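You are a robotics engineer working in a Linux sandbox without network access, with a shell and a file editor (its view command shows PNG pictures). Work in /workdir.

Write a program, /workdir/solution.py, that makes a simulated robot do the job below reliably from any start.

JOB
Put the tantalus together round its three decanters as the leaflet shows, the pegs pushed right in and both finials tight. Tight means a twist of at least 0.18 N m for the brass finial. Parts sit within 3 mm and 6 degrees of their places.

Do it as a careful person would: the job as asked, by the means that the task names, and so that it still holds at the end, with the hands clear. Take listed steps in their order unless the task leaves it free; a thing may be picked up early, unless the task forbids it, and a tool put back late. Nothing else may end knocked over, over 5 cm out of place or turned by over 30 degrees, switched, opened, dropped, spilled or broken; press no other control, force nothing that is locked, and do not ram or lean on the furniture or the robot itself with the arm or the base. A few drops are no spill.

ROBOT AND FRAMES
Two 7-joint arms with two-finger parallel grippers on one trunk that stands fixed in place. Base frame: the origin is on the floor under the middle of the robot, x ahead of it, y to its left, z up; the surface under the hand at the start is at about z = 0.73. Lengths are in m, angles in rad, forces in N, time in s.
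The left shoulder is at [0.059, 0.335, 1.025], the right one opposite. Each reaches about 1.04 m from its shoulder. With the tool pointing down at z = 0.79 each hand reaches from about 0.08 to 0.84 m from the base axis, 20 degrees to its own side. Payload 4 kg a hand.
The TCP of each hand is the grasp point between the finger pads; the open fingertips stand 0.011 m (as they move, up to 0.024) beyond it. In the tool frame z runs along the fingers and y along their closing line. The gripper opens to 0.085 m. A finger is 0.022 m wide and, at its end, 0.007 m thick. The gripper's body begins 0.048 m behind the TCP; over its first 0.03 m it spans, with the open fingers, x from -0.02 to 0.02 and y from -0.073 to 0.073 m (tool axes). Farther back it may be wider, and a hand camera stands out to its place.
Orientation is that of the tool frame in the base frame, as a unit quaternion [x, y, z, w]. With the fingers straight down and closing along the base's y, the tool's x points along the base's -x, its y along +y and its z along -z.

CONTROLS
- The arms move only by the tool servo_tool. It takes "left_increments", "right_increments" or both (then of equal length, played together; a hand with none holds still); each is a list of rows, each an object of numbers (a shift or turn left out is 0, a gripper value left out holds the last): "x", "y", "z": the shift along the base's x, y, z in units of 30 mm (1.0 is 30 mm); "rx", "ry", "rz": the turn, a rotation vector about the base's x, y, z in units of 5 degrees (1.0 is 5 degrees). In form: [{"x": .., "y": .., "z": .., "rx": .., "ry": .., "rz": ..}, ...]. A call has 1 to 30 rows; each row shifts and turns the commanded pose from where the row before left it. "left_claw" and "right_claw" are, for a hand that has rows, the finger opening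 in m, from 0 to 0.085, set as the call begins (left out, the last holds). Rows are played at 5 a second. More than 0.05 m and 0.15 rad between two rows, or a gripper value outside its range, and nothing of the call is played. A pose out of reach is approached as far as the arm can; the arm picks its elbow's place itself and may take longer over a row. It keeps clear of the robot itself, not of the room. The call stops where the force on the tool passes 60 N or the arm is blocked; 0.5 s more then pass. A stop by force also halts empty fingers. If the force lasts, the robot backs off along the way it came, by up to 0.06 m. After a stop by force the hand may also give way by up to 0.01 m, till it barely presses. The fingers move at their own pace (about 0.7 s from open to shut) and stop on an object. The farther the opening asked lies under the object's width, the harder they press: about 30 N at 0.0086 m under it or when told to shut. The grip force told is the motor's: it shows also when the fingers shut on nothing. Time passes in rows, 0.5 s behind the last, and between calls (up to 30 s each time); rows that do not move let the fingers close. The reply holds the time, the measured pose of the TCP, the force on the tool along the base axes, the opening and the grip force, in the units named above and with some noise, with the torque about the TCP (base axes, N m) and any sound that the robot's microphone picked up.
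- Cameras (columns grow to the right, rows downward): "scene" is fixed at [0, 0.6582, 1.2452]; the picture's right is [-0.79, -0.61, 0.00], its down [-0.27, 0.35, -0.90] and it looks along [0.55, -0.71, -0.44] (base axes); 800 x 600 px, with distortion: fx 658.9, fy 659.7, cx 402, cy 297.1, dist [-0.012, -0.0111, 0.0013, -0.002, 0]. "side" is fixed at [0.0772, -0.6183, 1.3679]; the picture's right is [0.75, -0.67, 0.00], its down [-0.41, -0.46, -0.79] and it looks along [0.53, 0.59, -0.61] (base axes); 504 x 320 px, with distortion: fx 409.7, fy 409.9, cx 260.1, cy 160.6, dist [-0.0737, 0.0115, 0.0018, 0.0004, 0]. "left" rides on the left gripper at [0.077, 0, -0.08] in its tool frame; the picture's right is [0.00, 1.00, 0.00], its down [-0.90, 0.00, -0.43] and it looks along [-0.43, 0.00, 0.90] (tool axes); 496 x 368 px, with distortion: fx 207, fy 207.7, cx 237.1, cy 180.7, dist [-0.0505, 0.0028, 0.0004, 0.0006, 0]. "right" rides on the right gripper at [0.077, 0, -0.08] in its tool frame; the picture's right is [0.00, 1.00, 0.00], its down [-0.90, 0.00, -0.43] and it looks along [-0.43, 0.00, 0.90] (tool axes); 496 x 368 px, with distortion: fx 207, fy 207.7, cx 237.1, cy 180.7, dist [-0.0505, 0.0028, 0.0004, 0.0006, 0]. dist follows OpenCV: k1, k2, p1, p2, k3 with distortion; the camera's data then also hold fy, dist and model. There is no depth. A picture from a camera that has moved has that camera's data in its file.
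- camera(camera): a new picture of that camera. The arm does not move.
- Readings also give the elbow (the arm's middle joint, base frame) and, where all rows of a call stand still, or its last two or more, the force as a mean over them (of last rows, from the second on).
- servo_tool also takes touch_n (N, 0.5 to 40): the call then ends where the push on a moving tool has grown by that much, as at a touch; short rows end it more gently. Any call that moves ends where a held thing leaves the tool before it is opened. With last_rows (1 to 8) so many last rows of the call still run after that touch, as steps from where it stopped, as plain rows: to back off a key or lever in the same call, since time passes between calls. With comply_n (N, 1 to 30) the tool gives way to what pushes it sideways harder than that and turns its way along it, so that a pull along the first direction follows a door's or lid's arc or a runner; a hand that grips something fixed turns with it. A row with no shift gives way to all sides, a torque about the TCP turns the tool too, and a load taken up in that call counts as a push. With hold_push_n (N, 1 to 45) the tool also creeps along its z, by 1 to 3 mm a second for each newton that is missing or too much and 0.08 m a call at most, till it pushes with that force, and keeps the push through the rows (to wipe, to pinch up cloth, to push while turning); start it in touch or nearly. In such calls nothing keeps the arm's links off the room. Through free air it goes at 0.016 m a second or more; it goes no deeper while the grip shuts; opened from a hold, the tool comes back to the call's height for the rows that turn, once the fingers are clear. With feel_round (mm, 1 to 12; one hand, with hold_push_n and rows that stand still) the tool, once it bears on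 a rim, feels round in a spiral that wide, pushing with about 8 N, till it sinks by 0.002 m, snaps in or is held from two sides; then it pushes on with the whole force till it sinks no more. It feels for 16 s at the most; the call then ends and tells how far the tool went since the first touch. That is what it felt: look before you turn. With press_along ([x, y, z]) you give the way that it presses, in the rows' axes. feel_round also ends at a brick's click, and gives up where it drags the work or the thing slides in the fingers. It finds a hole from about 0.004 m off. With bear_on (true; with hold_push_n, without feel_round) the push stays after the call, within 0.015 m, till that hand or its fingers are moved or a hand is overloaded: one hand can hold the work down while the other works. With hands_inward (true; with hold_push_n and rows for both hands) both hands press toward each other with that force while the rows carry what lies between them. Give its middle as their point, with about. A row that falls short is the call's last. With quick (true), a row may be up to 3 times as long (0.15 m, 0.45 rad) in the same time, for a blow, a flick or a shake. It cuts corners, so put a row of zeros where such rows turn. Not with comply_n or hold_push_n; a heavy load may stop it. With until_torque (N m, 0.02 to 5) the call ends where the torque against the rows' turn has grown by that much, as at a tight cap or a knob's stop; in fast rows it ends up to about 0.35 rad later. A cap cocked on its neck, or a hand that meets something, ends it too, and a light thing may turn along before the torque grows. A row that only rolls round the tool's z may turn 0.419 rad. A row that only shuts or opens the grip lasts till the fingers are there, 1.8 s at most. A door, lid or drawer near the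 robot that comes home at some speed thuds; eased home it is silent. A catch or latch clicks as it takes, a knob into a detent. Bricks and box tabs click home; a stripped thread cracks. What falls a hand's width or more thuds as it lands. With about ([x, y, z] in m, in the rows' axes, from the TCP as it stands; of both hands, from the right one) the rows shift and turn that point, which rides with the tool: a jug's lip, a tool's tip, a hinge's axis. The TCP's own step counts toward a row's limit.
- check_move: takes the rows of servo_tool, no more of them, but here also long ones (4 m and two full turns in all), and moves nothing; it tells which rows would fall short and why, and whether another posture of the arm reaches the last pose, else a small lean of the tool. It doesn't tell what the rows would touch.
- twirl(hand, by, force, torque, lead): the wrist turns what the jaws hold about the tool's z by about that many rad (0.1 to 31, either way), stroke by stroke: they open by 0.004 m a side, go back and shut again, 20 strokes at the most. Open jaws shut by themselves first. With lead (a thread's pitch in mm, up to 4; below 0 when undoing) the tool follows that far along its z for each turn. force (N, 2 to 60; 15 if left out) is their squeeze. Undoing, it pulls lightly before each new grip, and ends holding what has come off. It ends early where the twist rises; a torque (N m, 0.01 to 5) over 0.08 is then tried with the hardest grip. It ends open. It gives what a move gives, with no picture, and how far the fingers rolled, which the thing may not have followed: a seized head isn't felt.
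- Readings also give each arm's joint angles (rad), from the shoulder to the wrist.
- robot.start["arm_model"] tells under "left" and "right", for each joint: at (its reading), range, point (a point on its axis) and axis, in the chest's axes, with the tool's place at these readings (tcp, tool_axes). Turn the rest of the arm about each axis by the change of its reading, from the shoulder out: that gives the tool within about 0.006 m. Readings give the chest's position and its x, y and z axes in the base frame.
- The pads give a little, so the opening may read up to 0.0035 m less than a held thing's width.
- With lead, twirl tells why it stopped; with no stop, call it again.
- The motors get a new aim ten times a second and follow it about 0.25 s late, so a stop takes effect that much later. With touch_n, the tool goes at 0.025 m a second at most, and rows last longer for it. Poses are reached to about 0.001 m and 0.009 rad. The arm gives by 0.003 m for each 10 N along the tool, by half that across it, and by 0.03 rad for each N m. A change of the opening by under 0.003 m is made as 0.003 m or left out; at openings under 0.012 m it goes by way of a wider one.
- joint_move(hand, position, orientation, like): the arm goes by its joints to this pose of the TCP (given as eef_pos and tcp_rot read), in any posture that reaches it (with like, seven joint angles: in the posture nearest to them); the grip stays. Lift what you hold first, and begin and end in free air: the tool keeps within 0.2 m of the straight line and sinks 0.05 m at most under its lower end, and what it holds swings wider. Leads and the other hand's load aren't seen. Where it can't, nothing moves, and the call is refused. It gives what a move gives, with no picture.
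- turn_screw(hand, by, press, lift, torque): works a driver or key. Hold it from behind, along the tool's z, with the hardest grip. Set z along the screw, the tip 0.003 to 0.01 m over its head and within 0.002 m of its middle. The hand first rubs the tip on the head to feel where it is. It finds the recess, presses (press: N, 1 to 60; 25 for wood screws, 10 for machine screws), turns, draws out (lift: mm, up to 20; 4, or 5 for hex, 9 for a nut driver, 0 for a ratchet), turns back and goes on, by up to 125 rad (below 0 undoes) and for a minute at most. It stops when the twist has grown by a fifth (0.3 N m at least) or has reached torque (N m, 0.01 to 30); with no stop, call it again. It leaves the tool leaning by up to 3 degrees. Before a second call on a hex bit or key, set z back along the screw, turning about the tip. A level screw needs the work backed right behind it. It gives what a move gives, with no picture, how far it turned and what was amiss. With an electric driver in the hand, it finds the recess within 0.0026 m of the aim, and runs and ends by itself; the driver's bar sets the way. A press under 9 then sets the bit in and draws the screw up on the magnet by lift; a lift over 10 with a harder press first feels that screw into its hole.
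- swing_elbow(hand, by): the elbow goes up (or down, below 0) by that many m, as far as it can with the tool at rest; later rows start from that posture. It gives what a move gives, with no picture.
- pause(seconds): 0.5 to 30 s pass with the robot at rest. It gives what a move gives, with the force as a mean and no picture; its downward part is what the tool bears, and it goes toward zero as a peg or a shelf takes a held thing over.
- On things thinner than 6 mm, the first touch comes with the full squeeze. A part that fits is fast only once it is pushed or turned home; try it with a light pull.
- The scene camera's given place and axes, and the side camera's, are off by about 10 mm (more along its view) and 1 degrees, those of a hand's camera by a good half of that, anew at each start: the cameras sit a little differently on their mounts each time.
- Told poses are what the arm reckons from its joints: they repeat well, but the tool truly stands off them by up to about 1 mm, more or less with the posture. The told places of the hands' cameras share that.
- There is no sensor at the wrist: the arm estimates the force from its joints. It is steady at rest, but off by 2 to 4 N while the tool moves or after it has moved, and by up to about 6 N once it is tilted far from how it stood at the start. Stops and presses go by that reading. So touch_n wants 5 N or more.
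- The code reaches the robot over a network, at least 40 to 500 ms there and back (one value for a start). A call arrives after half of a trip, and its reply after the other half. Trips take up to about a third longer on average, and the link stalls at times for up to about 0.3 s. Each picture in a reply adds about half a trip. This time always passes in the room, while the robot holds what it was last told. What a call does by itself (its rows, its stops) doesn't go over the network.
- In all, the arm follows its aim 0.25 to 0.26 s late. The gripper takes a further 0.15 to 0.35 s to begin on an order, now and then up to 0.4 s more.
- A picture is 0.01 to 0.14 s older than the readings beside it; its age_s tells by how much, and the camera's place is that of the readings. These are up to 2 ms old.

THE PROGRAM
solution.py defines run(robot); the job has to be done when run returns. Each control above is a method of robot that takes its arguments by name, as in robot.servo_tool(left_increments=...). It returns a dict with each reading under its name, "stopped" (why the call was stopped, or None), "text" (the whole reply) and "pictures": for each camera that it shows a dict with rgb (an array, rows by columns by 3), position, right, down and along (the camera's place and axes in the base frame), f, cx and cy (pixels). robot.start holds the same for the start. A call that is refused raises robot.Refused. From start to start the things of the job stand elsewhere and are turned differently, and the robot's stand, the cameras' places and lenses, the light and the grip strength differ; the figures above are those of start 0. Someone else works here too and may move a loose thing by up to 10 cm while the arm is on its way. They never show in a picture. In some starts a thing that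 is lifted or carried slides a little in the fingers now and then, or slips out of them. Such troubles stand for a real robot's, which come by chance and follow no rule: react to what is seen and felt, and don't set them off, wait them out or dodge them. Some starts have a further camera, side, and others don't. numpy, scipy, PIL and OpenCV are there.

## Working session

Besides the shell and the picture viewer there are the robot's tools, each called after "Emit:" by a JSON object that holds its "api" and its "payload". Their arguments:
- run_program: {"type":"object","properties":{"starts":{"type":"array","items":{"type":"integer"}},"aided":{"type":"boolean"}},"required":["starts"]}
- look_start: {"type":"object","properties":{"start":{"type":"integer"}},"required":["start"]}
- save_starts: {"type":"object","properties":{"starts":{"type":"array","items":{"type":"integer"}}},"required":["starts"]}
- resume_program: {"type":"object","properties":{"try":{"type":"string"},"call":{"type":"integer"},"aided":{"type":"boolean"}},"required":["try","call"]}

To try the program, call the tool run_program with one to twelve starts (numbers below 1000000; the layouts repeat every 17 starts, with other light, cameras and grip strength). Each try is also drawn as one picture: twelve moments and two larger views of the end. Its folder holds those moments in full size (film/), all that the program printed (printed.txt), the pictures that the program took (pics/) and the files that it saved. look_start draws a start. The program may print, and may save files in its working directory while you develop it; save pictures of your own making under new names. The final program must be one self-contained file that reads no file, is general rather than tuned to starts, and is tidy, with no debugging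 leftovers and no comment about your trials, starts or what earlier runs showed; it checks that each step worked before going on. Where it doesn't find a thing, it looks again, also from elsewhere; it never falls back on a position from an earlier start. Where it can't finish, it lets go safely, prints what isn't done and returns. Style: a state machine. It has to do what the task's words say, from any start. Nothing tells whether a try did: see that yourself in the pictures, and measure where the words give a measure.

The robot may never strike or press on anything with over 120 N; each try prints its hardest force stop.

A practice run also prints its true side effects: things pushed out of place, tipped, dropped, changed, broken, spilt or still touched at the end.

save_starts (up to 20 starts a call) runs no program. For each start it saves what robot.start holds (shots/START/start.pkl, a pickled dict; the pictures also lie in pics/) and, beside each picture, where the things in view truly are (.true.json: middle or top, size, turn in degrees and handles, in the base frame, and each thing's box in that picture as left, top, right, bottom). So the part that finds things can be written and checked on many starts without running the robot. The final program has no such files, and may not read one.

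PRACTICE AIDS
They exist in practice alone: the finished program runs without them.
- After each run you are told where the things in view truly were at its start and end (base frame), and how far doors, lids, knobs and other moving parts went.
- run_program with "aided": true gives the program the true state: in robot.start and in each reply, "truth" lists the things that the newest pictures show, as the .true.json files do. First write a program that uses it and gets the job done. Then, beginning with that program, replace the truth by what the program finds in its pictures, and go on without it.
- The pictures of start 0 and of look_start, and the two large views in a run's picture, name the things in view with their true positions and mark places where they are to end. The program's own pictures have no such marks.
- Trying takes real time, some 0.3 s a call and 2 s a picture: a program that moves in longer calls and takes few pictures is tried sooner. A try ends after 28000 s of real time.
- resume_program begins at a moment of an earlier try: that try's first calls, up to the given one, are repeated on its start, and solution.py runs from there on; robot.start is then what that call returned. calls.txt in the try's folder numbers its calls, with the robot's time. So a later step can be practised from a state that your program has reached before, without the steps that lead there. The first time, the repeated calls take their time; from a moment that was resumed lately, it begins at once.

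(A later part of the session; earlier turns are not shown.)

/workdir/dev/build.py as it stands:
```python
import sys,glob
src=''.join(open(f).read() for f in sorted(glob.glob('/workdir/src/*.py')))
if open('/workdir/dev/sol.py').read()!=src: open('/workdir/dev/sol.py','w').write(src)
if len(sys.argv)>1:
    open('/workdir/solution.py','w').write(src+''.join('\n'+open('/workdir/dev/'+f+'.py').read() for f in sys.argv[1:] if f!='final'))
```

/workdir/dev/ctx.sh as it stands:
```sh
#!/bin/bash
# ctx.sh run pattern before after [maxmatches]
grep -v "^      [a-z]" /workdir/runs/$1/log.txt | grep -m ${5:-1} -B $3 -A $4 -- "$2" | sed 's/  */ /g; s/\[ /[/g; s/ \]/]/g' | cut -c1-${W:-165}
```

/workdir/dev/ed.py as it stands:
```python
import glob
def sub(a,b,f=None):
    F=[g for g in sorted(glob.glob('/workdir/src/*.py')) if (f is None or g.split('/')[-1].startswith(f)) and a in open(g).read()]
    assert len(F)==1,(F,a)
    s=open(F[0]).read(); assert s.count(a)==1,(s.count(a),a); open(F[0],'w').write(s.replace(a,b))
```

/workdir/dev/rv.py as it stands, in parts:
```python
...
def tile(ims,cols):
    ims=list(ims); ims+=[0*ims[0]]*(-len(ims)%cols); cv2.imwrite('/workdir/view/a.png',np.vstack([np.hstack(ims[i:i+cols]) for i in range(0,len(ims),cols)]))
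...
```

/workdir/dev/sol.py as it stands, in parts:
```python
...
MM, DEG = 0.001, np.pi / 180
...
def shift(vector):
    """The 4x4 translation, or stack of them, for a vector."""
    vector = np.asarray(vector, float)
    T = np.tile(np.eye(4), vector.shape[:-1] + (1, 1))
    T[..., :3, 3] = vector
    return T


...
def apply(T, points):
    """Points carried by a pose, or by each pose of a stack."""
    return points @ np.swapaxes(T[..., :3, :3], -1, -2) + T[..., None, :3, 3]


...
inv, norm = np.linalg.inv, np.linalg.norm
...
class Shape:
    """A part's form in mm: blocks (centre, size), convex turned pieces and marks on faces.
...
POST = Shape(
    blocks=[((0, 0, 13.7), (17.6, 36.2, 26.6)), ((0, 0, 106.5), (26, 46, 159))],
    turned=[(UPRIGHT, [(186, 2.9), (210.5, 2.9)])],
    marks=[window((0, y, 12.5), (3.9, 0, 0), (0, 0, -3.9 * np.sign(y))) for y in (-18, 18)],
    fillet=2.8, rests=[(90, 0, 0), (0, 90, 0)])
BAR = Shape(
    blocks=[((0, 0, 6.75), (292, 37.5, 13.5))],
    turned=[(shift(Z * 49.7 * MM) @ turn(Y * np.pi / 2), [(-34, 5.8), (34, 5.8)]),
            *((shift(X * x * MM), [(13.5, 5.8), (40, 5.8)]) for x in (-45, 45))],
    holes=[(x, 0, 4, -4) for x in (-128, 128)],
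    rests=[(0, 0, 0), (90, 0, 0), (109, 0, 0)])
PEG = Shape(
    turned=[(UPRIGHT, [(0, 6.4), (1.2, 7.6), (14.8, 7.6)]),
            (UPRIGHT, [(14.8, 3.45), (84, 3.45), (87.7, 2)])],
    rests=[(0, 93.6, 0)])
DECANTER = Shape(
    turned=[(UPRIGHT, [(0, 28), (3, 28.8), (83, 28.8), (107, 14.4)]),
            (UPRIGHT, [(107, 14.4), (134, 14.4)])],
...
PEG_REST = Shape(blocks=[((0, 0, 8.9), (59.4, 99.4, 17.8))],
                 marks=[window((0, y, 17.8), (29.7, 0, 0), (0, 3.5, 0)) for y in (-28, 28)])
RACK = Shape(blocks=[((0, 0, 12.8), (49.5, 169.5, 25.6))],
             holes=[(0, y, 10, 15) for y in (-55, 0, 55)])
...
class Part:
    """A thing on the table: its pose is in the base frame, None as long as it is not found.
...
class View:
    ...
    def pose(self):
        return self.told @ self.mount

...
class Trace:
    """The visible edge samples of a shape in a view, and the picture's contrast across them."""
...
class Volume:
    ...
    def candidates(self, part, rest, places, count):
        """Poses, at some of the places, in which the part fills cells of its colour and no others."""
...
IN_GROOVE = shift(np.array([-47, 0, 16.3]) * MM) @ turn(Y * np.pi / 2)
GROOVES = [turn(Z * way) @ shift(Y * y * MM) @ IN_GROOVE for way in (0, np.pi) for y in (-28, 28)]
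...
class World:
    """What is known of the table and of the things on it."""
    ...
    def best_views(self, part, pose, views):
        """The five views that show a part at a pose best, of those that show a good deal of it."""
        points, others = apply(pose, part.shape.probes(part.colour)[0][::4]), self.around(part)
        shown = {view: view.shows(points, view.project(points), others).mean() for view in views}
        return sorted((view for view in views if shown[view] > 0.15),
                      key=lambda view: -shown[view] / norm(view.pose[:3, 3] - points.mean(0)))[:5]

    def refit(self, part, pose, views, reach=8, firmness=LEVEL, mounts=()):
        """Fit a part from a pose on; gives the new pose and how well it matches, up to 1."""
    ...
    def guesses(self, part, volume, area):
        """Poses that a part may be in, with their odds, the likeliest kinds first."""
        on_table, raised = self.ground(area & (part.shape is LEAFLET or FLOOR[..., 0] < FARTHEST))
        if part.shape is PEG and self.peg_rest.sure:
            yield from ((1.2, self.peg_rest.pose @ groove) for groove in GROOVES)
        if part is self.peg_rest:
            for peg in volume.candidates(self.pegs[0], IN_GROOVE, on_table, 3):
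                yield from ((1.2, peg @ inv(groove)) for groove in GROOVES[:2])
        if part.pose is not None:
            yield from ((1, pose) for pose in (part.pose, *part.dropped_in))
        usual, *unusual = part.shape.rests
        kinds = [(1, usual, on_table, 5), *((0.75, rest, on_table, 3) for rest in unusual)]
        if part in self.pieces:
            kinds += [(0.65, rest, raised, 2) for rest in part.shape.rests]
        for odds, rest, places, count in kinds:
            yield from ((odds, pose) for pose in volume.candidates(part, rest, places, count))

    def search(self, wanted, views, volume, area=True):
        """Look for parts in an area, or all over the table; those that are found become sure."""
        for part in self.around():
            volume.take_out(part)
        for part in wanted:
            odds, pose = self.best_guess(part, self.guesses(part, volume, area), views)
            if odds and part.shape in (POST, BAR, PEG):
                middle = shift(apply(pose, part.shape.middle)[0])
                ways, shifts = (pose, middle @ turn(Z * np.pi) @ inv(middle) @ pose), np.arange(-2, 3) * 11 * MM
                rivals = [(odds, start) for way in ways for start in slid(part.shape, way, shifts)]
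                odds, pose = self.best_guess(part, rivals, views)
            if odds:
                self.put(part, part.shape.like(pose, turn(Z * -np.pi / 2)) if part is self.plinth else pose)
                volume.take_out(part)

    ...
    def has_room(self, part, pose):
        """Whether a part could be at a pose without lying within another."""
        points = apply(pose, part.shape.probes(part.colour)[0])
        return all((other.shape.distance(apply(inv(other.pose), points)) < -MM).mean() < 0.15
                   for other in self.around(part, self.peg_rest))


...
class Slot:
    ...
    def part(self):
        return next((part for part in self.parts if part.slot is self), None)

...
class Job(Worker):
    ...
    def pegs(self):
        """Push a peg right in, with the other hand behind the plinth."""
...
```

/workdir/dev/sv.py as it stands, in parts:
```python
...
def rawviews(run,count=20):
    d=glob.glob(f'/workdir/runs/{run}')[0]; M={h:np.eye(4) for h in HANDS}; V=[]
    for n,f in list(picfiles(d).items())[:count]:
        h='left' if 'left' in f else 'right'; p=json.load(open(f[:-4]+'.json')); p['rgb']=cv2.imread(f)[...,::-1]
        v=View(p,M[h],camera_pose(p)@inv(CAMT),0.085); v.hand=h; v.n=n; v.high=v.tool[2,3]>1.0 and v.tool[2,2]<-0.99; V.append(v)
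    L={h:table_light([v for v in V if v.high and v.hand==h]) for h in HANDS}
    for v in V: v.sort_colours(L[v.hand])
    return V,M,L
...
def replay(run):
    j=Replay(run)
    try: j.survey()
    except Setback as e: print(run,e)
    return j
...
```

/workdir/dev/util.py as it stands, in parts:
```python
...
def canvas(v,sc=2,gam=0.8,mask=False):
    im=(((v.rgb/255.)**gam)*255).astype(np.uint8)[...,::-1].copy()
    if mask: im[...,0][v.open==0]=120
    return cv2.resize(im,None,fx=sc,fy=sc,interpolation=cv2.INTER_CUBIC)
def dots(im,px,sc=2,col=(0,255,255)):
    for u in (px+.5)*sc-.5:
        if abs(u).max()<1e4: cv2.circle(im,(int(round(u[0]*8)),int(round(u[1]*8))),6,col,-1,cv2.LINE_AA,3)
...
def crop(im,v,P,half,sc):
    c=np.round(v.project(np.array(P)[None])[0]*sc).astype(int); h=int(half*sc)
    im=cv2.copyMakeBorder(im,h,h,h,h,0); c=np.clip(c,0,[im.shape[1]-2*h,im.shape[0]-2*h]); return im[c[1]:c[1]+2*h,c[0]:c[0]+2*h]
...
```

```bash
cd /workdir/dev && grep -n "peg rest" ../runs/025_start35/log.txt | head -3; cat > t76.py <<'EOF'
from sv import *
import sol
bg=World.best_guess
def f(self,part,guesses,views):
    def gen():
        for o,p in guesses:
            if part.shape in (PEG_REST,PEG):
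                near=self.best_views(part,p,views); q=p
                for px in (8,8,4): q,qual=self.refit(part,q,near,px)
                print('  ',part.name,o,(apply(p,part.shape.middle)[0]/MM).round(),(apply(q,part.shape.middle)[0]/MM).round(),round(np.arctan2(q[1,0],q[0,0])/DEG),round(qual,2),self.has_room(part,q))
            yield o,p
    return bg(self,part,gen(),views)
World.best_guess=f
j=replay(sys.argv[1]); w=j.world
for p in w.parts: print(p.name,p.sure,None if p.pose is None else (p.centre/MM).round())
c=np.array(eval(sys.argv[2])); V=sorted(j.V,key=lambda v:norm(v.pose[:3,3]-c))[:8]
ims=[]
for v in V:
    im=canvas(v,3,0.7)
    if w.peg_rest.pose is not None:
        t=Trace(v,PEG_REST,w.peg_rest.pose,[],3); dots(im,t.pixels,3,(255,0,255))
    ims.append(crop(im,v,c,66,3))
tile(ims,4)
EOF
python3 t76.py 025_start35 '(0.535,-0.06,0.745)' | cut -c1-150 | head -60
```

```text
729:      peg rest True [538.  -85.1 738.9] 
894:      peg rest True [538.  -85.1 738.9] 
1020:      peg rest True [538.  -85.1 738.9] 
   peg rest 1.2 [ 564. -105.  739.] [ 557. -108.  739.] 70 0.12 True
   peg rest 1.2 [ 616. -125.  739.] [ 617. -120.  739.] 74 0.12 False
   peg rest 1.2 [ 543. -116.  739.] [ 543. -117.  739.] 99 0.14 True
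   peg rest 1.2 [ 597. -104.  739.] [ 604. -104.  739.] 108 0.13 False
   peg rest 1.2 [ 574. -191.  739.] [ 574. -196.  739.] -136 0.06 True
   peg rest 1.2 [ 536. -149.  739.] [ 531. -147.  739.] -133 0.08 True
   peg rest 1 [540. -85. 739.] [538. -85. 739.] 0 0.37 True
   peg rest 1 [ 790. -620.  739.] [ 815. -636.  739.] 1 0.21 True
   peg rest 1 [ 790. -575.  739.] [ 803. -591.  739.] 2 0.26 True
   peg rest 1 [475. 245. 739.] [475. 243. 739.] 0 0.27 True
   peg rest 1 [ 945. -470.  739.] [ 945. -472.  739.] 0 0.31 True
   peg 1.2 [ 535. -113.  746.] [ 537. -112.  747.] 180 0.0 True
   peg 1.2 [535. -57. 746.] [533. -50. 746.] -3 0.04 True
   peg 1.2 [541. -57. 746.] [539. -63. 746.] -180 0.03 True
   peg 1.2 [ 541. -113.  746.] [ 540. -113.  747.] 180 0.02 True
   peg 1 [ 580. -180.  736.] [ 579. -182.  736.] 89 0.34 True
   peg 1 [ 555. -165.  736.] [ 557. -170.  736.] 41 0.22 True
   peg 1 [ 490. -285.  736.] [ 492. -281.  736.] -108 0.31 True
   peg 1 [ 475. -340.  736.] [ 465. -345.  736.] 65 0.35 True
   peg 1 [ 590. -120.  736.] [ 591. -118.  736.] -110 0.27 True
   peg 0.65 [ 560. -115.  754.] [ 558. -118.  753.] -53 0.3 True
   peg 0.65 [535. -90. 754.] [532. -87. 753.] 178 0.5 True
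   peg 0.65 [510. -86. 753.] [507. -87. 753.] 178 0.23 True
   peg 0.65 [521. -86. 753.] [520. -86. 753.] 178 0.32 True
   peg 0.65 [532. -87. 753.] [532. -87. 752.] 178 0.5 True
   peg 0.65 [543. -87. 753.] [538. -87. 752.] 179 0.51 True
   peg 0.65 [554. -88. 753.] [553. -88. 753.] 176 0.33 True
   peg 0.65 [554. -88. 753.] [551. -89. 752.] -2 0.3 True
   peg 0.65 [543. -87. 753.] [545. -89. 752.] -3 0.3 True
   peg 0.65 [532. -87. 753.] [533. -88. 752.] -5 0.38 True
   peg 0.65 [521. -86. 753.] [526. -88. 752.] -6 0.36 True
   peg 0.65 [510. -86. 753.] [508. -88. 753.] -5 0.34 True
   peg 1.2 [ 535. -113.  746.] [ 537. -112.  747.] 180 0.0 True
   peg 1.2 [535. -57. 746.] [533. -50. 746.] -3 0.04 True
   peg 1.2 [541. -57. 746.] [539. -63. 746.] -180 0.03 True
   peg 1.2 [ 541. -113.  746.] [ 540. -113.  747.] 180 0.02 True
   peg 1 [ 580. -180.  736.] [ 579. -182.  736.] 89 0.34 True
   peg 1 [ 555. -165.  736.] [ 557. -170.  736.] 41 0.22 True
   peg 1 [ 490. -285.  736.] [ 492. -281.  736.] -108 0.31 True
   peg 1 [ 475. -340.  736.] [ 465. -345.  736.] 65 0.35 True
   peg 1 [ 590. -120.  736.] [ 591. -118.  736.] -110 0.27 True
   peg 0.65 [ 560. -115.  754.] [ 558. -118.  753.] -52 0.28 True
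   peg 0.65 [520. -60. 754.] [519. -63. 754.] 125 0.2 True
025_start35 not found: peg
plinth True [691. -58. 747.]
leaflet True [982. -46. 863.]
rack True [513. 155. 743.]
peg rest True [538. -85. 739.]
wall lamps True [ 955. -575. 1200.]
bar True [810. -19. 758.]
post True [ 617. -359.  753.]
post True [ 678. -250.  753.]
green decanter True [797. 202. 797.]
red decanter True [579. 232. 797.]
blue decanter True [698. 248. 797.]
green stopper True [ 462. -196.  756.]
red stopper True [566.   9. 756.]
blue stopper True [485. 259. 756.]
peg True [536. -88. 747.]
peg False None
```

View /workdir/view/a.png

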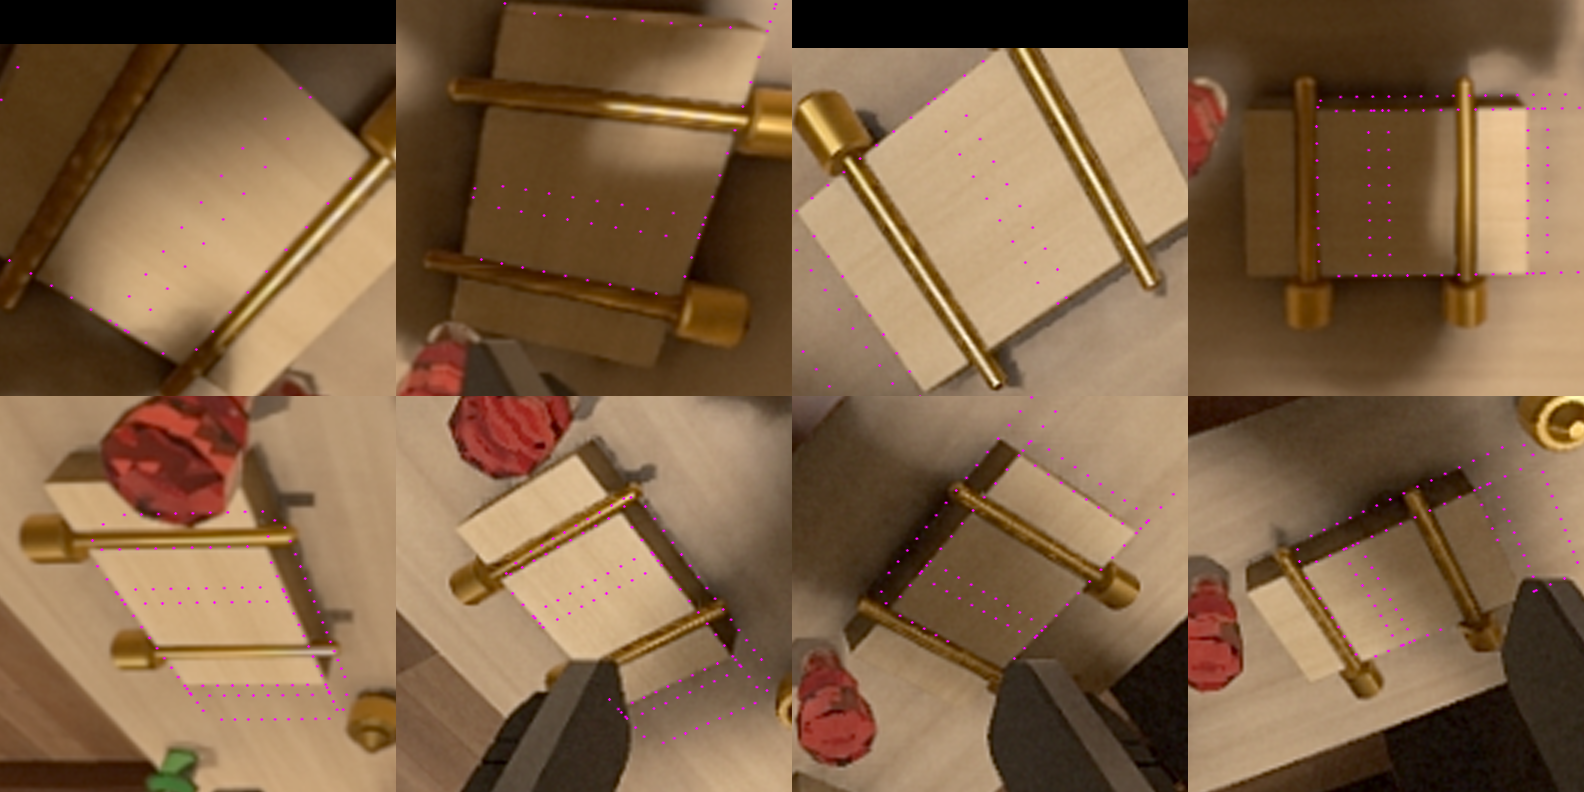

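```bash
cd /workdir/dev && cat > t77.py <<'EOF'
from sv import *
V,M,L=rawviews(sys.argv[1]); print(L)
c=np.array(eval(sys.argv[2])); V=sorted(V,key=lambda v:norm(v.pose[:3,3]-c))
ims=[]
for v in V[:16]:
    im=canvas(v,2,1); m=cv2.resize(v.colours[...,[8,1,0]],None,fx=2,fy=2); m[...,0]=255-m[...,0]
    ims+=[crop(im,v,c,48,2),crop(m,v,c,48,2)]
tile(ims,8)
EOF
python3 t77.py 025_start35 '(0.535,-0.08,0.745)'
```

```text
{'left': array([0.43, 0.24, 0.11], dtype=float32), 'right': array([0.38, 0.22, 0.11], dtype=float32)}
```

View /workdir/view/a.png

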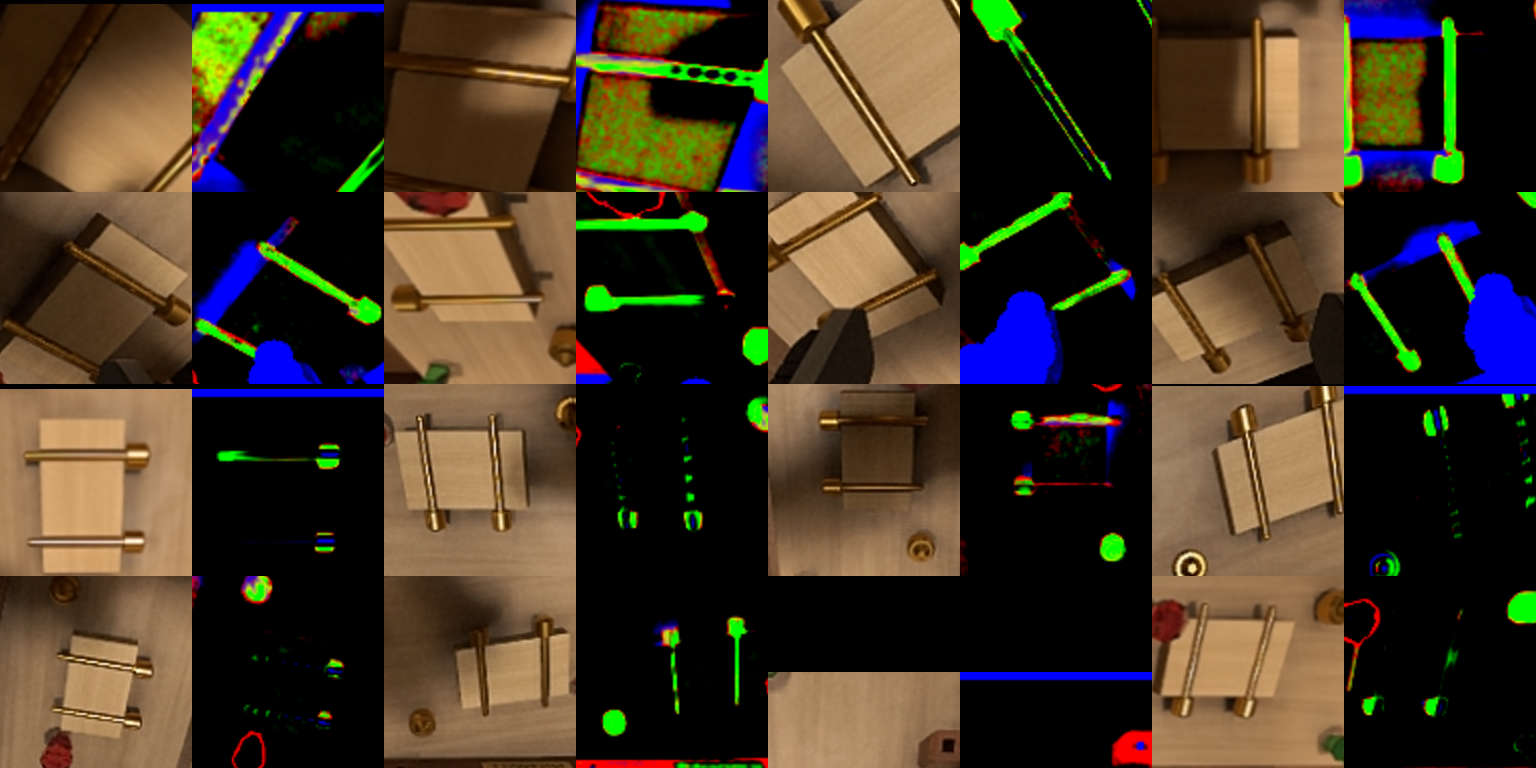

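```bash
cd /workdir/dev && cat > e9.py <<'EOF'
from ed import sub
sub("""DECANTER = Shape(
""","""PEG_PAIR = Shape(turned=[(shift(Y * y * MM), profile / MM) for y in (-28, 28) for _, profile in PEG.turned])
DECANTER = Shape(
""")
sub("""            for peg in volume.candidates(self.pegs[0], IN_GROOVE, on_table, 3):
                yield from ((1.2, peg @ inv(groove)) for groove in GROOVES[:2])
""","""            pairs = volume.candidates(Part("pegs", PEG_PAIR, "brass"), IN_GROOVE, on_table, 5)
            yield from ((1.2, pair @ inv(IN_GROOVE)) for pair in pairs)
""")
sub("""            if odds and part.shape in (POST, BAR, PEG):
""","""            if odds and part.shape in (POST, BAR, PEG, PEG_REST, RACK):
""")
EOF
python3 e9.py && python3 build.py && python3 t76.py 025_start35 '(0.535,-0.06,0.745)' | cut -c1-150 | head -24; cat svall.sh; cat t56.py; ls ../runs | tr '\n' ' ' | cut -c1-1500; df -h /workdir | tail -1
```

```text
   peg rest 1.2 [540. -55. 739.] [538. -60. 739.] 0 0.59 True
   peg rest 1.2 [860.  20. 739.] [864.   4. 739.] 27 0.11 True
   peg rest 1.2 [860. -55. 739.] [854. -54. 739.] -24 0.13 True
   peg rest 1.2 [ 595. -105.  739.] [ 600. -104.  739.] 25 0.1 True
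   peg rest 1.2 [ 565. -105.  739.] [ 561. -110.  739.] 71 0.11 True
   peg rest 1 [540. -85. 739.] [538. -85. 739.] 0 0.37 True
   peg rest 1 [ 790. -620.  739.] [ 815. -636.  739.] 1 0.21 True
   peg rest 1 [ 790. -575.  739.] [ 803. -591.  739.] 2 0.26 True
   peg rest 1 [475. 245. 739.] [475. 243. 739.] 0 0.27 True
   peg rest 1 [ 945. -470.  739.] [ 945. -472.  739.] 0 0.31 True
   peg rest 1.2 [538. -82. 739.] [538. -85. 739.] 0 0.37 True
   peg rest 1.2 [538. -71. 739.] [538. -60. 739.] 0 0.59 True
   peg rest 1.2 [538. -60. 739.] [538. -60. 739.] 0 0.59 True
   peg rest 1.2 [538. -49. 739.] [538. -60. 739.] 0 0.59 True
   peg rest 1.2 [538. -38. 739.] [538. -34. 739.] 0 0.29 True
   peg rest 1.2 [538. -38. 739.] [538. -35. 739.] 179 0.31 True
   peg rest 1.2 [538. -49. 739.] [538. -60. 739.] 180 0.59 True
   peg rest 1.2 [538. -60. 739.] [538. -60. 739.] 180 0.59 True
   peg rest 1.2 [538. -71. 739.] [538. -60. 739.] 180 0.59 True
   peg rest 1.2 [538. -82. 739.] [538. -85. 739.] 180 0.37 True
   peg 1.2 [535. -88. 746.] [536. -88. 747.] 0 0.8 True
   peg 1.2 [535. -32. 746.] [536. -32. 747.] 0 0.8 True
   peg 1.2 [541. -32. 746.] [538. -31. 746.] -179 0.47 True
   peg 1.2 [541. -88. 746.] [541. -88. 747.] 180 0.57 True
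cd /workdir/dev; python3 build.py; (OMP_NUM_THREADS=1 python3 t55.py 0,None,2 "$@" > /tmp/s1.txt 2>&1 & sleep 3; OMP_NUM_THREADS=1 python3 t55.py 1,None,2 "$@" > /tmp/s2.txt 2>&1; wait); cat /tmp/s1.txt /tmp/s2.txt | cut -c1-220 | sort
from t55 import *
ims=[]
for run in sys.argv[1:]:
    j=replay(run); w=j.world; W=trueworld(int(run.split('start')[1])%17); p=w.peg_rest
    for q in w.pegs: q.sure=False
    near=w.best_views(p,W.peg_rest.pose,j.V); pose,q=w.refit(p,w.refit(p,W.peg_rest.pose,near)[0],near,4)
    print(run,q,agreement(p,pose,near,w.around(p)),between(W.peg_rest.pose,pose)/MM); p.pose=pose; p.sure=True
    for g in GROOVES:
        k=w.pegs[0]; nv=w.best_views(k,pose@g,j.V); P,qq=w.refit(k,w.refit(k,pose@g,nv)[0],nv,4); print('  peg',round(qq,2),round(agreement(k,P,nv,w.around(k)),2))
    for v in (near+near)[:5]: ims.append(crop(overlay(v,[p],2,gam=1.3),v,p.centre,80,2))
tile(ims,5)
002_start0 003_start0 004_start0 005_start0 006_start0 007_start0 008_start0 009_start0 010_start0 011_start0 012_start0 013_start0 014_start0 015_start0 016_start0 016_start5 017_start1 017_start10 017_start11 017_start12 017_start13 017_start2 017_start3 017_start4 017_start6 017_start7 017_start8 017_start9 018_start14 018_start15 018_start16 018_start9 019_start0 019_start7 020_start0 020_start1 020_start12 020_start3 020_start7 020_start8 021_start14 021_start15 021_start2 021_start4 021_start5 021_start9 022_start14 022_start15 022_start17 022_start18 022_start20 022_start23 022_start24 022_start25 023_start22 023_start27 023_start28 023_start29 023_start30 023_start33 023_start37 023_start40 024_start19 024_start21 024_start22 024_start26 024_start28 024_start29 024_start31 024_start32 024_start37 025_start19 025_start21 025_start26 025_start34 025_start35 025_start36 025_start38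 025_start39 
/dev/vda        252G  3.9G   78G   5% /
```

```bash
cd /workdir/dev && W=150 bash ctx.sh 025_start39 "not on its stud" 22 4 | grep -v " go \|SWING"; echo ...; grep -n "finial\|twirl\|SETBACK\|SOUND" ../runs/025_start39/log.txt | sed 's/  */ /g; s/\[ /[/g; s/ \]/]/g' | cut -c1-140 | awk -F: '$1>600' | tail -n +14 | head -130
```

```text
 985 1776 fit finial held q 1.00 x1 d [-0. 0. 0. -0.1 -0. 0.] err [-0.3 -0.8 -0.4] tilt 0/0
 985 1776 host post ok x2 d [-1.9 0.7 -0. -0. 0. -0.] err [-0.2 1. 0.4] tilt 0/0 yaw 90.4/90.0
 993 1788 lower F [-0.5 0.7 -1.8]
 995 1791 -> [0.8 0.5 4.9 -0.1 0.1 0.2] F [-0.1 0.9 1.]
 996 1791 fit finial held q 1.00 x1 d [-0.1 -0. 0.1 -0. 0. 0.] err [-0.6 -0.8 -0.2] tilt 0/0
 997 1793 line_up 
 998 1793 fit finial held q 1.00 x1 d [0. 0. 0. -0. 0. 0.] err [0.1 -1.4 0.3] tilt 0/0
 998 1793 host post ok x1 d [-1.9 1.9 -0. -0. 0. 0.1] err [-0.1 2.2 0.4] tilt 0/0 yaw 90.4/90.0
1003 1799 fit finial held q 1.00 x1 d [-0. 0. 0.1 -0. -0. 0.] err [-0.6 -1.1 -0.] tilt 0/0
1003 1799 host post ok x2 d [-1.9 0.3 0. -0. 0. 0.1] err [-0.1 0.6 0.5] tilt 0/0 yaw 90.4/90.0
1007 1803 fit finial held q 1.00 x1 d [-0. 0. 0. -0. -0. -0.] err [-0.4 -0.7 0.] tilt 0/0
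1007 1803 host post ok x3 d [-2. -0.7 0. 0. 0. 0.1] err [-0.2 -0.4 0.5] tilt 0/0 yaw 90.5/90.0
1015 1814 lower F [0.1 0.6 -1.]
1018 1819 -> [0.1 -0.5 -0. -0.1 -0.2 0.] F [-1.7 0.9 1.2]
1019 1819 fit finial held q 1.00 x1 d [-0. -0. 0.1 -0.1 0. -0.] err [-0.6 -0.5 0.2] tilt 0/0
1020 1830 twirl 4.0 3.997 2 z [0.6264, -0.2151, 0.9691] M [0.1, -0.14, 0.2] F [-1.0, 0.1, -0.9] w 0.0384
1022 1833 measure 
1022 1833 host post ok x1 d [-2.2 0.8 -0. -0. -0. 0.1] err [-0.5 1.1 -0.6] tilt 0/0 yaw 90.5/89.0
1022 1833 fit finial q 0.84 x1 d [-0.8 0.3 3.8 2.2 4.4 0.] err [-1.4 0.5 4.3] tilt 5/0
1022 1833 -> out 9.8
1022 1833 FINIALS cpu 101
1022 1833 tighten 
1022 1833 SETBACK the finial is not on its stud
1022 1833 RECOVER cpu 101
1027 1850 JOINT_MOVE [-0.021, 0.162, -0.017, 1.473, -0.002, 1.51, 1.747]
...
634: 974 1761 fit finial q 0.68 x2 d [0.7 -0.2 0. 0. 0. 0.] err [0. -0.5 0.] tilt 0/0
639: 980 1771 fit finial held q 1.00 x1 d [0. -0.1 0.2 -0.1 0. 0.] err [0.2 -1.4 -0.2] tilt 0/0
641: 985 1776 fit finial held q 1.00 x1 d [-0. 0. 0. -0.1 -0. 0.] err [-0.3 -0.8 -0.4] tilt 0/0
645: 996 1791 fit finial held q 1.00 x1 d [-0.1 -0. 0.1 -0. 0. 0.] err [-0.6 -0.8 -0.2] tilt 0/0
647: 998 1793 fit finial held q 1.00 x1 d [0. 0. 0. -0. 0. 0.] err [0.1 -1.4 0.3] tilt 0/0
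649:1003 1799 fit finial held q 1.00 x1 d [-0. 0. 0.1 -0. -0. 0.] err [-0.6 -1.1 -0.] tilt 0/0
651:1007 1803 fit finial held q 1.00 x1 d [-0. 0. 0. -0. -0. -0.] err [-0.4 -0.7 0.] tilt 0/0
655:1019 1819 fit finial held q 1.00 x1 d [-0. -0. 0.1 -0.1 0. -0.] err [-0.6 -0.5 0.2] tilt 0/0
656:1020 1830 twirl 4.0 3.997 2 z [0.6264, -0.2151, 0.9691] M [0.1, -0.14, 0.2] F [-1.0, 0.1, -0.9] w 0.0384
659:1022 1833 fit finial q 0.84 x1 d [-0.8 0.3 3.8 2.2 4.4 0.] err [-1.4 0.5 4.3] tilt 5/0
663:1022 1833 SETBACK the finial is not on its stud
677:1030 1852 take finial right [625. -215. 976. 0. 0. 271.] -> [625. -215. 966. 0. 0. 270.] 
679:1033 1856 fit finial q 0.82 x1 d [1. 0.7 -0. 0. 0. -0.] err [-0.4 1.2 4.3] tilt 0/0
680:1039 1865 fit finial q 0.76 x2 d [0.3 0.4 -0.1 0. -0. -0.] err [-0.1 1.6 4.2] tilt 0/0
685:1047 1874 fit finial held q 1.00 x1 d [-0. 0.1 -0. -0.1 0. 0.] err [-0.5 2.1 4.4] tilt 0/6
687:1052 1880 fit finial held q 1.00 x1 d [-0. 0. 0. -0.1 0. 0.] err [-0.2 1.8 3.5] tilt 0/7
691:1061 1892 fit finial held q 1.00 x1 d [0. 0.1 -0.1 0.1 0. 0.] err [-0. 1.4 4.] tilt 0/2
693:1063 1894 fit finial held q 1.00 x1 d [-0. 0.1 -0. -0.1 0. 0.] err [-0.2 1.3 4.3] tilt 0/6
695:1067 1898 fit finial held q 1.00 x1 d [-0.1 -0. 0. -0.1 0. 0.] err [-0.4 2.1 4.4] tilt 0/7
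699:1074 1907 fit finial held q 1.00 x1 d [-0. 0.1 -0.1 0.1 0. -0.] err [0.1 1.7 4.4] tilt 0/2
701:1076 1909 fit finial held q 1.00 x1 d [-0. 0. -0. -0. -0. -0.] err [0.1 2. 4.] tilt 0/6
703:1081 1915 fit finial held q 1.00 x1 d [-0. 0. -0. -0.1 -0. 0.] err [-0.2 1.5 4.7] tilt 0/6
707:1092 1929 fit finial held q 1.00 x1 d [0. 0.1 -0.1 0.1 -0. -0.] err [0.1 1.4 4.4] tilt 0/2
709:1094 1931 fit finial held q 1.00 x1 d [-0. 0. -0. -0. -0. 0.] err [-0.2 1.5 4.3] tilt 0/6
711:1099 1937 fit finial held q 1.00 x1 d [0. 0. -0. -0. 0. 0.] err [-1. 2. 4.3] tilt 0/7
713:1104 1943 fit finial held q 1.00 x1 d [-0.1 0. -0. -0. 0. 0.] err [-0.6 1.6 4.1] tilt 0/6
715:1109 1948 fit finial held q 1.00 x1 d [0. 0. -0. -0. -0. 0.] err [-0.9 1.8 4.5] tilt 0/6
719:1119 1961 fit finial held q 1.00 x1 d [0. 0.1 -0.1 0.1 -0. -0.] err [-0.5 2.4 4.8] tilt 0/2
721:1121 1963 fit finial held q 1.00 x1 d [0. 0.1 -0. -0.1 -0. 0.] err [-0.5 2.4 4.9] tilt 0/6
723:1126 1968 fit finial held q 1.00 x1 d [0. -0. 0. -0.1 0. -0.] err [0.2 2. 5.] tilt 0/7
725:1131 1974 fit finial held q 1.00 x1 d [-0. -0. 0. -0. 0. 0.] err [-0.2 1.6 4.6] tilt 0/7
727:1136 1980 fit finial held q 1.00 x1 d [-0. -0. -0. -0. -0. 0.] err [-0.2 1.9 5.2] tilt 0/7
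731:1147 1994 fit finial held q 1.00 x1 d [0. 0.2 -0.2 0.1 -0. 0.] err [-0.5 2. 5.] tilt 0/2
733:1149 1996 fit finial held q 1.00 x1 d [-0. 0. -0. -0.1 0. -0.] err [-0.3 2.1 5.5] tilt 0/6
735:1154 2001 fit finial held q 1.00 x1 d [-0.1 -0.1 0. -0.1 -0. 0.] err [-0.1 2.1 4.7] tilt 0/6
737:1159 2007 fit finial held q 1.00 x1 d [0.1 0. -0. -0.1 0. 0.] err [-1. 2. 4.8] tilt 0/6
741:1170 2021 fit finial held q 1.00 x1 d [0. 0.1 -0.1 0.1 0. -0.] err [-0.8 2.2 5.] tilt 0/2
743:1172 2023 fit finial held q 1.00 x1 d [0.1 -0. -0. 0. 0. -0.] err [-0.9 2.2 5.6] tilt 0/6
745:1177 2029 fit finial held q 1.00 x1 d [0. 0. -0.1 -0.1 0. 0.] err [-0. 2.8 5.1] tilt 0/7
747:1182 2034 fit finial held q 1.00 x1 d [-0. -0.1 0. -0. 0. -0.] err [-0.6 2.2 5.1] tilt 0/8
749:1187 2040 fit finial held q 1.00 x1 d [0. -0. -0. -0.1 -0. 0.] err [-0.2 2.5 5.4] tilt 0/8
753:1198 2054 fit finial held q 1.00 x1 d [0. 0.1 -0.1 0.2 -0. -0.] err [-0.5 2. 5.3] tilt 0/2
755:1200 2056 fit finial held q 1.00 x1 d [-0.1 0.1 -0.1 -0. 0. 0.] err [-0.1 2.1 5.4] tilt 0/6
757:1205 2061 fit finial held q 1.00 x1 d [0. 0.1 -0.1 -0.1 0. 0.] err [-0.7 2.6 5.6] tilt 0/7
761:1216 2075 fit finial held q 1.00 x1 d [-0. 0.2 -0.2 0.1 0. -0.] err [-0.1 2.9 5.5] tilt 0/2
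763:1218 2077 fit finial held q 1.00 x1 d [-0.1 -0.1 -0. 0. -0. -0.] err [-0.9 2.9 5.4] tilt 0/6
765:1221 2080 fit finial held q 1.00 x1 d [0. 0. -0.1 -0. 0. -0.] err [-0.8 2.5 6.1] tilt 0/6
769:1225 2085 fit finial held q 1.00 x1 d [0. 0.1 -0.1 0.1 0. 0.] err [-0.6 2.7 5.2] tilt 0/3
771:1227 2087 fit finial held q 1.00 x1 d [-0.1 -0.1 0. 0. -0. 0.] err [-0.2 3.2 5.9] tilt 0/6
773:1232 2092 fit finial held q 1.00 x1 d [0. -0. -0. -0. -0. 0.] err [-0.6 3.5 5.9] tilt 0/7
777:1239 2102 fit finial held q 1.00 x1 d [0. 0.2 -0.2 0.1 0. -0.] err [-0. 3. 5.9] tilt 0/2
779:1241 2104 fit finial held q 1.00 x1 d [-0. -0.1 0. -0. -0. 0.] err [-0.1 3. 6.4] tilt 0/6
781:1246 2109 fit finial held q 1.00 x1 d [-0. -0.1 -0. -0.1 -0. -0.] err [-0.7 3.3 5.9] tilt 0/6
783:1251 2115 fit finial held q 1.00 x1 d [-0. 0. -0.1 -0. -0. -0.] err [-0.9 2.9 5.7] tilt 0/6
785:1256 2120 fit finial held q 1.00 x1 d [0. 0. -0.1 -0. -0. 0.] err [-1. 3. 6.3] tilt 0/6
789:1267 2135 fit finial held q 1.00 x1 d [0. 0.2 -0.2 0.1 -0. -0.] err [-0. 3.1 6.3] tilt 1/2
791:1269 2137 fit finial held q 1.00 x1 d [0. -0. -0. -0. -0. 0.] err [-0.3 3.1 6.6] tilt 1/5
793:1274 2142 fit finial held q 1.00 x1 d [-0. 0. -0.1 0. -0. -0.] err [-0.8 2.9 6.4] tilt 0/6
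795:1278 2146 fit finial held q 1.00 x1 d [0. 0. -0.1 -0. -0. -0.] err [-1. 3.3 6.2] tilt 0/7
799:1285 2155 fit finial held q 1.00 x1 d [-0. 0.2 -0.2 0.1 -0. -0.] err [-0.9 3. 6.7] tilt 0/2
801:1287 2157 fit finial held q 1.00 x1 d [0.1 -0. -0.1 -0.1 -0. 0.] err [0. 3.6 7.] tilt 0/5
803:1292 2163 fit finial held q 1.00 x1 d [0.1 -0.1 -0. -0. 0. 0.] err [-0.2 3.4 6.6] tilt 0/6
807:1303 2177 fit finial held q 1.00 x1 d [-0. 0.2 -0.2 0.1 -0. -0.] err [0.1 3. 6.6] tilt 0/2
809:1305 2179 fit finial held q 1.00 x1 d [-0. -0. -0.1 -0. -0. 0.] err [-0.6 3.8 6.3] tilt 1/5
811:1310 2184 fit finial held q 1.00 x1 d [-0. 0. -0.1 -0. -0. 0.] err [-0.3 3.5 6.5] tilt 0/6
813:1313 2187 fit finial held q 1.00 x1 d [0. -0.1 -0.1 -0. 0. -0.] err [-0.8 3.4 6.9] tilt 0/7
817:1324 2202 fit finial held q 1.00 x1 d [-0. 0.3 -0.3 -0. -0. 0.] err [-0.1 3.8 6.9] tilt 0/2
818:1325 2203 SETBACK the finial does not go in
822:1329 2211 SETBACK the finial slipped out of the fingers
855:1401 2321 SETBACK not found: finial
901:1493 2480 SETBACK not found: finial
947:1585 2637 SETBACK not found: finial
1008:1703 2853 SETBACK not found: finial
1052:1793 3005 SETBACK not found: finial
1099:1886 3168 SETBACK not found: finial
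1145:1978 3330 SETBACK not found: finial
1194:2075 3505 SETBACK not found: finial
1259:2199 3741 SETBACK not found: finial
1334: finial True [618.9 9.5 956.8] err [-1.1 0.5 6.8] tilt 0/0
1335: finial True [558.8 3.2 760.] err [-61.2 -5.8 -190.] tilt 90/0
1346:2316 3955 take finial left [549. -4. 775. -31. -27. 90.] -> [518. -326. 751. 0. 60. 165.] stop
1349:2320 3961 fit finial q 0.42 x1 d [-0.4 -0.1 -0. -0. -0. 3.] err [-61.6 -5.9 -190.] tilt 90/0
1350:2324 3966 fit finial q 0.37 x1 d [0. -0.2 0. 0. -0. 3.1] err [-61.6 -6.1 -190.] tilt 90/0
1351:2329 3971 fit finial q 0.38 x1 d [-0.1 -0.4 0. 0. 0. -1.6] err [-61.7 -6.6 -190.] tilt 90/0
1352:2333 3977 fit finial q 0.25 x2 d [-0.2 -0.2 -0. 0. -0. 3.] err [-61.8 -6.8 -190.] tilt 90/0
1353:2338 3986 SETBACK the fingers did not get the finial
1427: finial True [626. 9.4 956.8] err [-1. 0.4 6.8] tilt 0/0
1428: finial True [618.2 -246. 956.3] err [-0.8 0. 1.3] tilt 0/0
1441:2457 4234 twirl 12.0 12.008 5 z [0.6177, -0.2466, 0.9687] M [-0.21, -0.11, 0.14] F [0.7, 0.8, 1.9] w 0.0384
1442:2458 4295 twirl 12.0 12.008 6 z [0.6177, -0.2474, 0.9669] M [-0.26, 0.15, 0.06] F [1.5, 2.8, 0.6] w 0.0384
1444:2459 4350 twirl 12.0 9.495 6 z [0.6177, -0.2468, 0.9652] M [-0.24, 0.15, 0.19] F [1.8, 2.2, 0.1] w 0.0384
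```

```bash
cd /workdir/dev && sed -n '676,684p' ../runs/025_start39/log.txt | sed 's/  */ /g' | cut -c1-150; grep -h -A8 "take finial\|take .* stopper\|take peg" ../runs/02[3-5]*/log.txt | grep -- "-> w" | sed 's/.*F \[//; s/\]//' | awk '{print $3}' | sort -n | awk '{a[NR]=$1} END{print NR, a[1],a[2],a[3],a[4],a[5],a[int(NR/2)],a[NR-1],a[NR]}'; for k in post decanter bar; do grep -h -A8 "take .*$k" ../runs/02[3-5]*/log.txt | grep -- "-> w" | sed 's/.*F \[//; s/\]//' | awk '{print $3}' | sort -n | awk '{a[NR]=$1} END{print NR, a[1],a[2],a[3],a[4],a[5],a[int(NR/2)],a[NR-1],a[NR]}'; done; grep -h -A5 "twirl 4.0" ../runs/02[2-5]*/log.txt | grep "fit finial" | sed 's/  */ /g; s/\[ /[/g' | awk '{print $6, $11, $18}' | tr '\n' ';'; python3 rv.py 025_start39 50 1022:finial
```

```text
1029 1852 FINIALS cpu 101
1030 1852 take finial right [ 625. -215. 976. 0. 0. 271.] -> [ 625. -215. 966. 0. 0. 270.] 
1032 1856 go r [ 625 -214 1030 0 0 271] n2 3s twist 259/259 bend 1.53 q [0.204, 0.672, 0.009, 0.944, -0.005, 1.522, 1.384]
1033 1856 fit finial q 0.82 x1 d [ 1. 0.7 -0. 0. 0. -0. ] err [-0.4 1.2 4.3] tilt 0/0
1039 1865 fit finial q 0.76 x2 d [ 0.3 0.4 -0.1 0. -0. -0. ] err [-0.1 1.6 4.2] tilt 0/0
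1044 1873 -> w 26.0 F [ -0.8 2. -13.5]
1046 1874 go r [ 626 -213 1006 0 0 270] n2 2s twist 258/258 bend 1.46 q [0.206, 0.684, 0.0, 1.0, 0.007, 1.459, 1.37]
1046 1874 insert 
1046 1874 line_up 
183 -13.5 -5.2 -5.2 -4.7 -4.1 -1.2 3.7 4.1
64 -4.2 -3.8 -3.4 -2.9 -2.8 -1.6 0.9 1.
78 -6.6 -6.4 -6.2 -6. -5.8 -3.1 -0.1 -0.1
40 -3.6 -3.5 -3.5 -3.4 -3.4 -2.4 -0.8 1.5
0.84 0.4 -0.6;0.79 0.7 -0.9;0.84 0.5 -0.5;0.68 0.2 0.9;0.84 0.8 -0.7;0.89 1.9 -0.6;0.82 0.1 -0.4;0.87 2.1 1.1;0.79 0.7 0.5;0.68 -1.9 -2.5;0.97 0.8 -1.;0.68 0.8 -0.3;0.87 0.2 -0.5;0.84 0.4 -0.5;0.76 0.6 -1.5;0.87 3.6 0.8;1.00 0.6 -0.4;0.95 -0.3 -0.3;0.92 0.4 -0.4;0.79 0.3 -0.1;0.79 0.6 1.3;0.74 0.2 -0.7;0.74 0.3 0.2;0.68 0.8 0.4;0.82 0.9 -0.;0.71 0.8 0.5;0.84 0. 0.7;0.87 -0.4 -0.1;0.71 0.8 0.3;0.74 -0.1 -0.3;0.74 0.8 -0.1;0.87 0.8 0.1;0.84 3.8 0.5;
```

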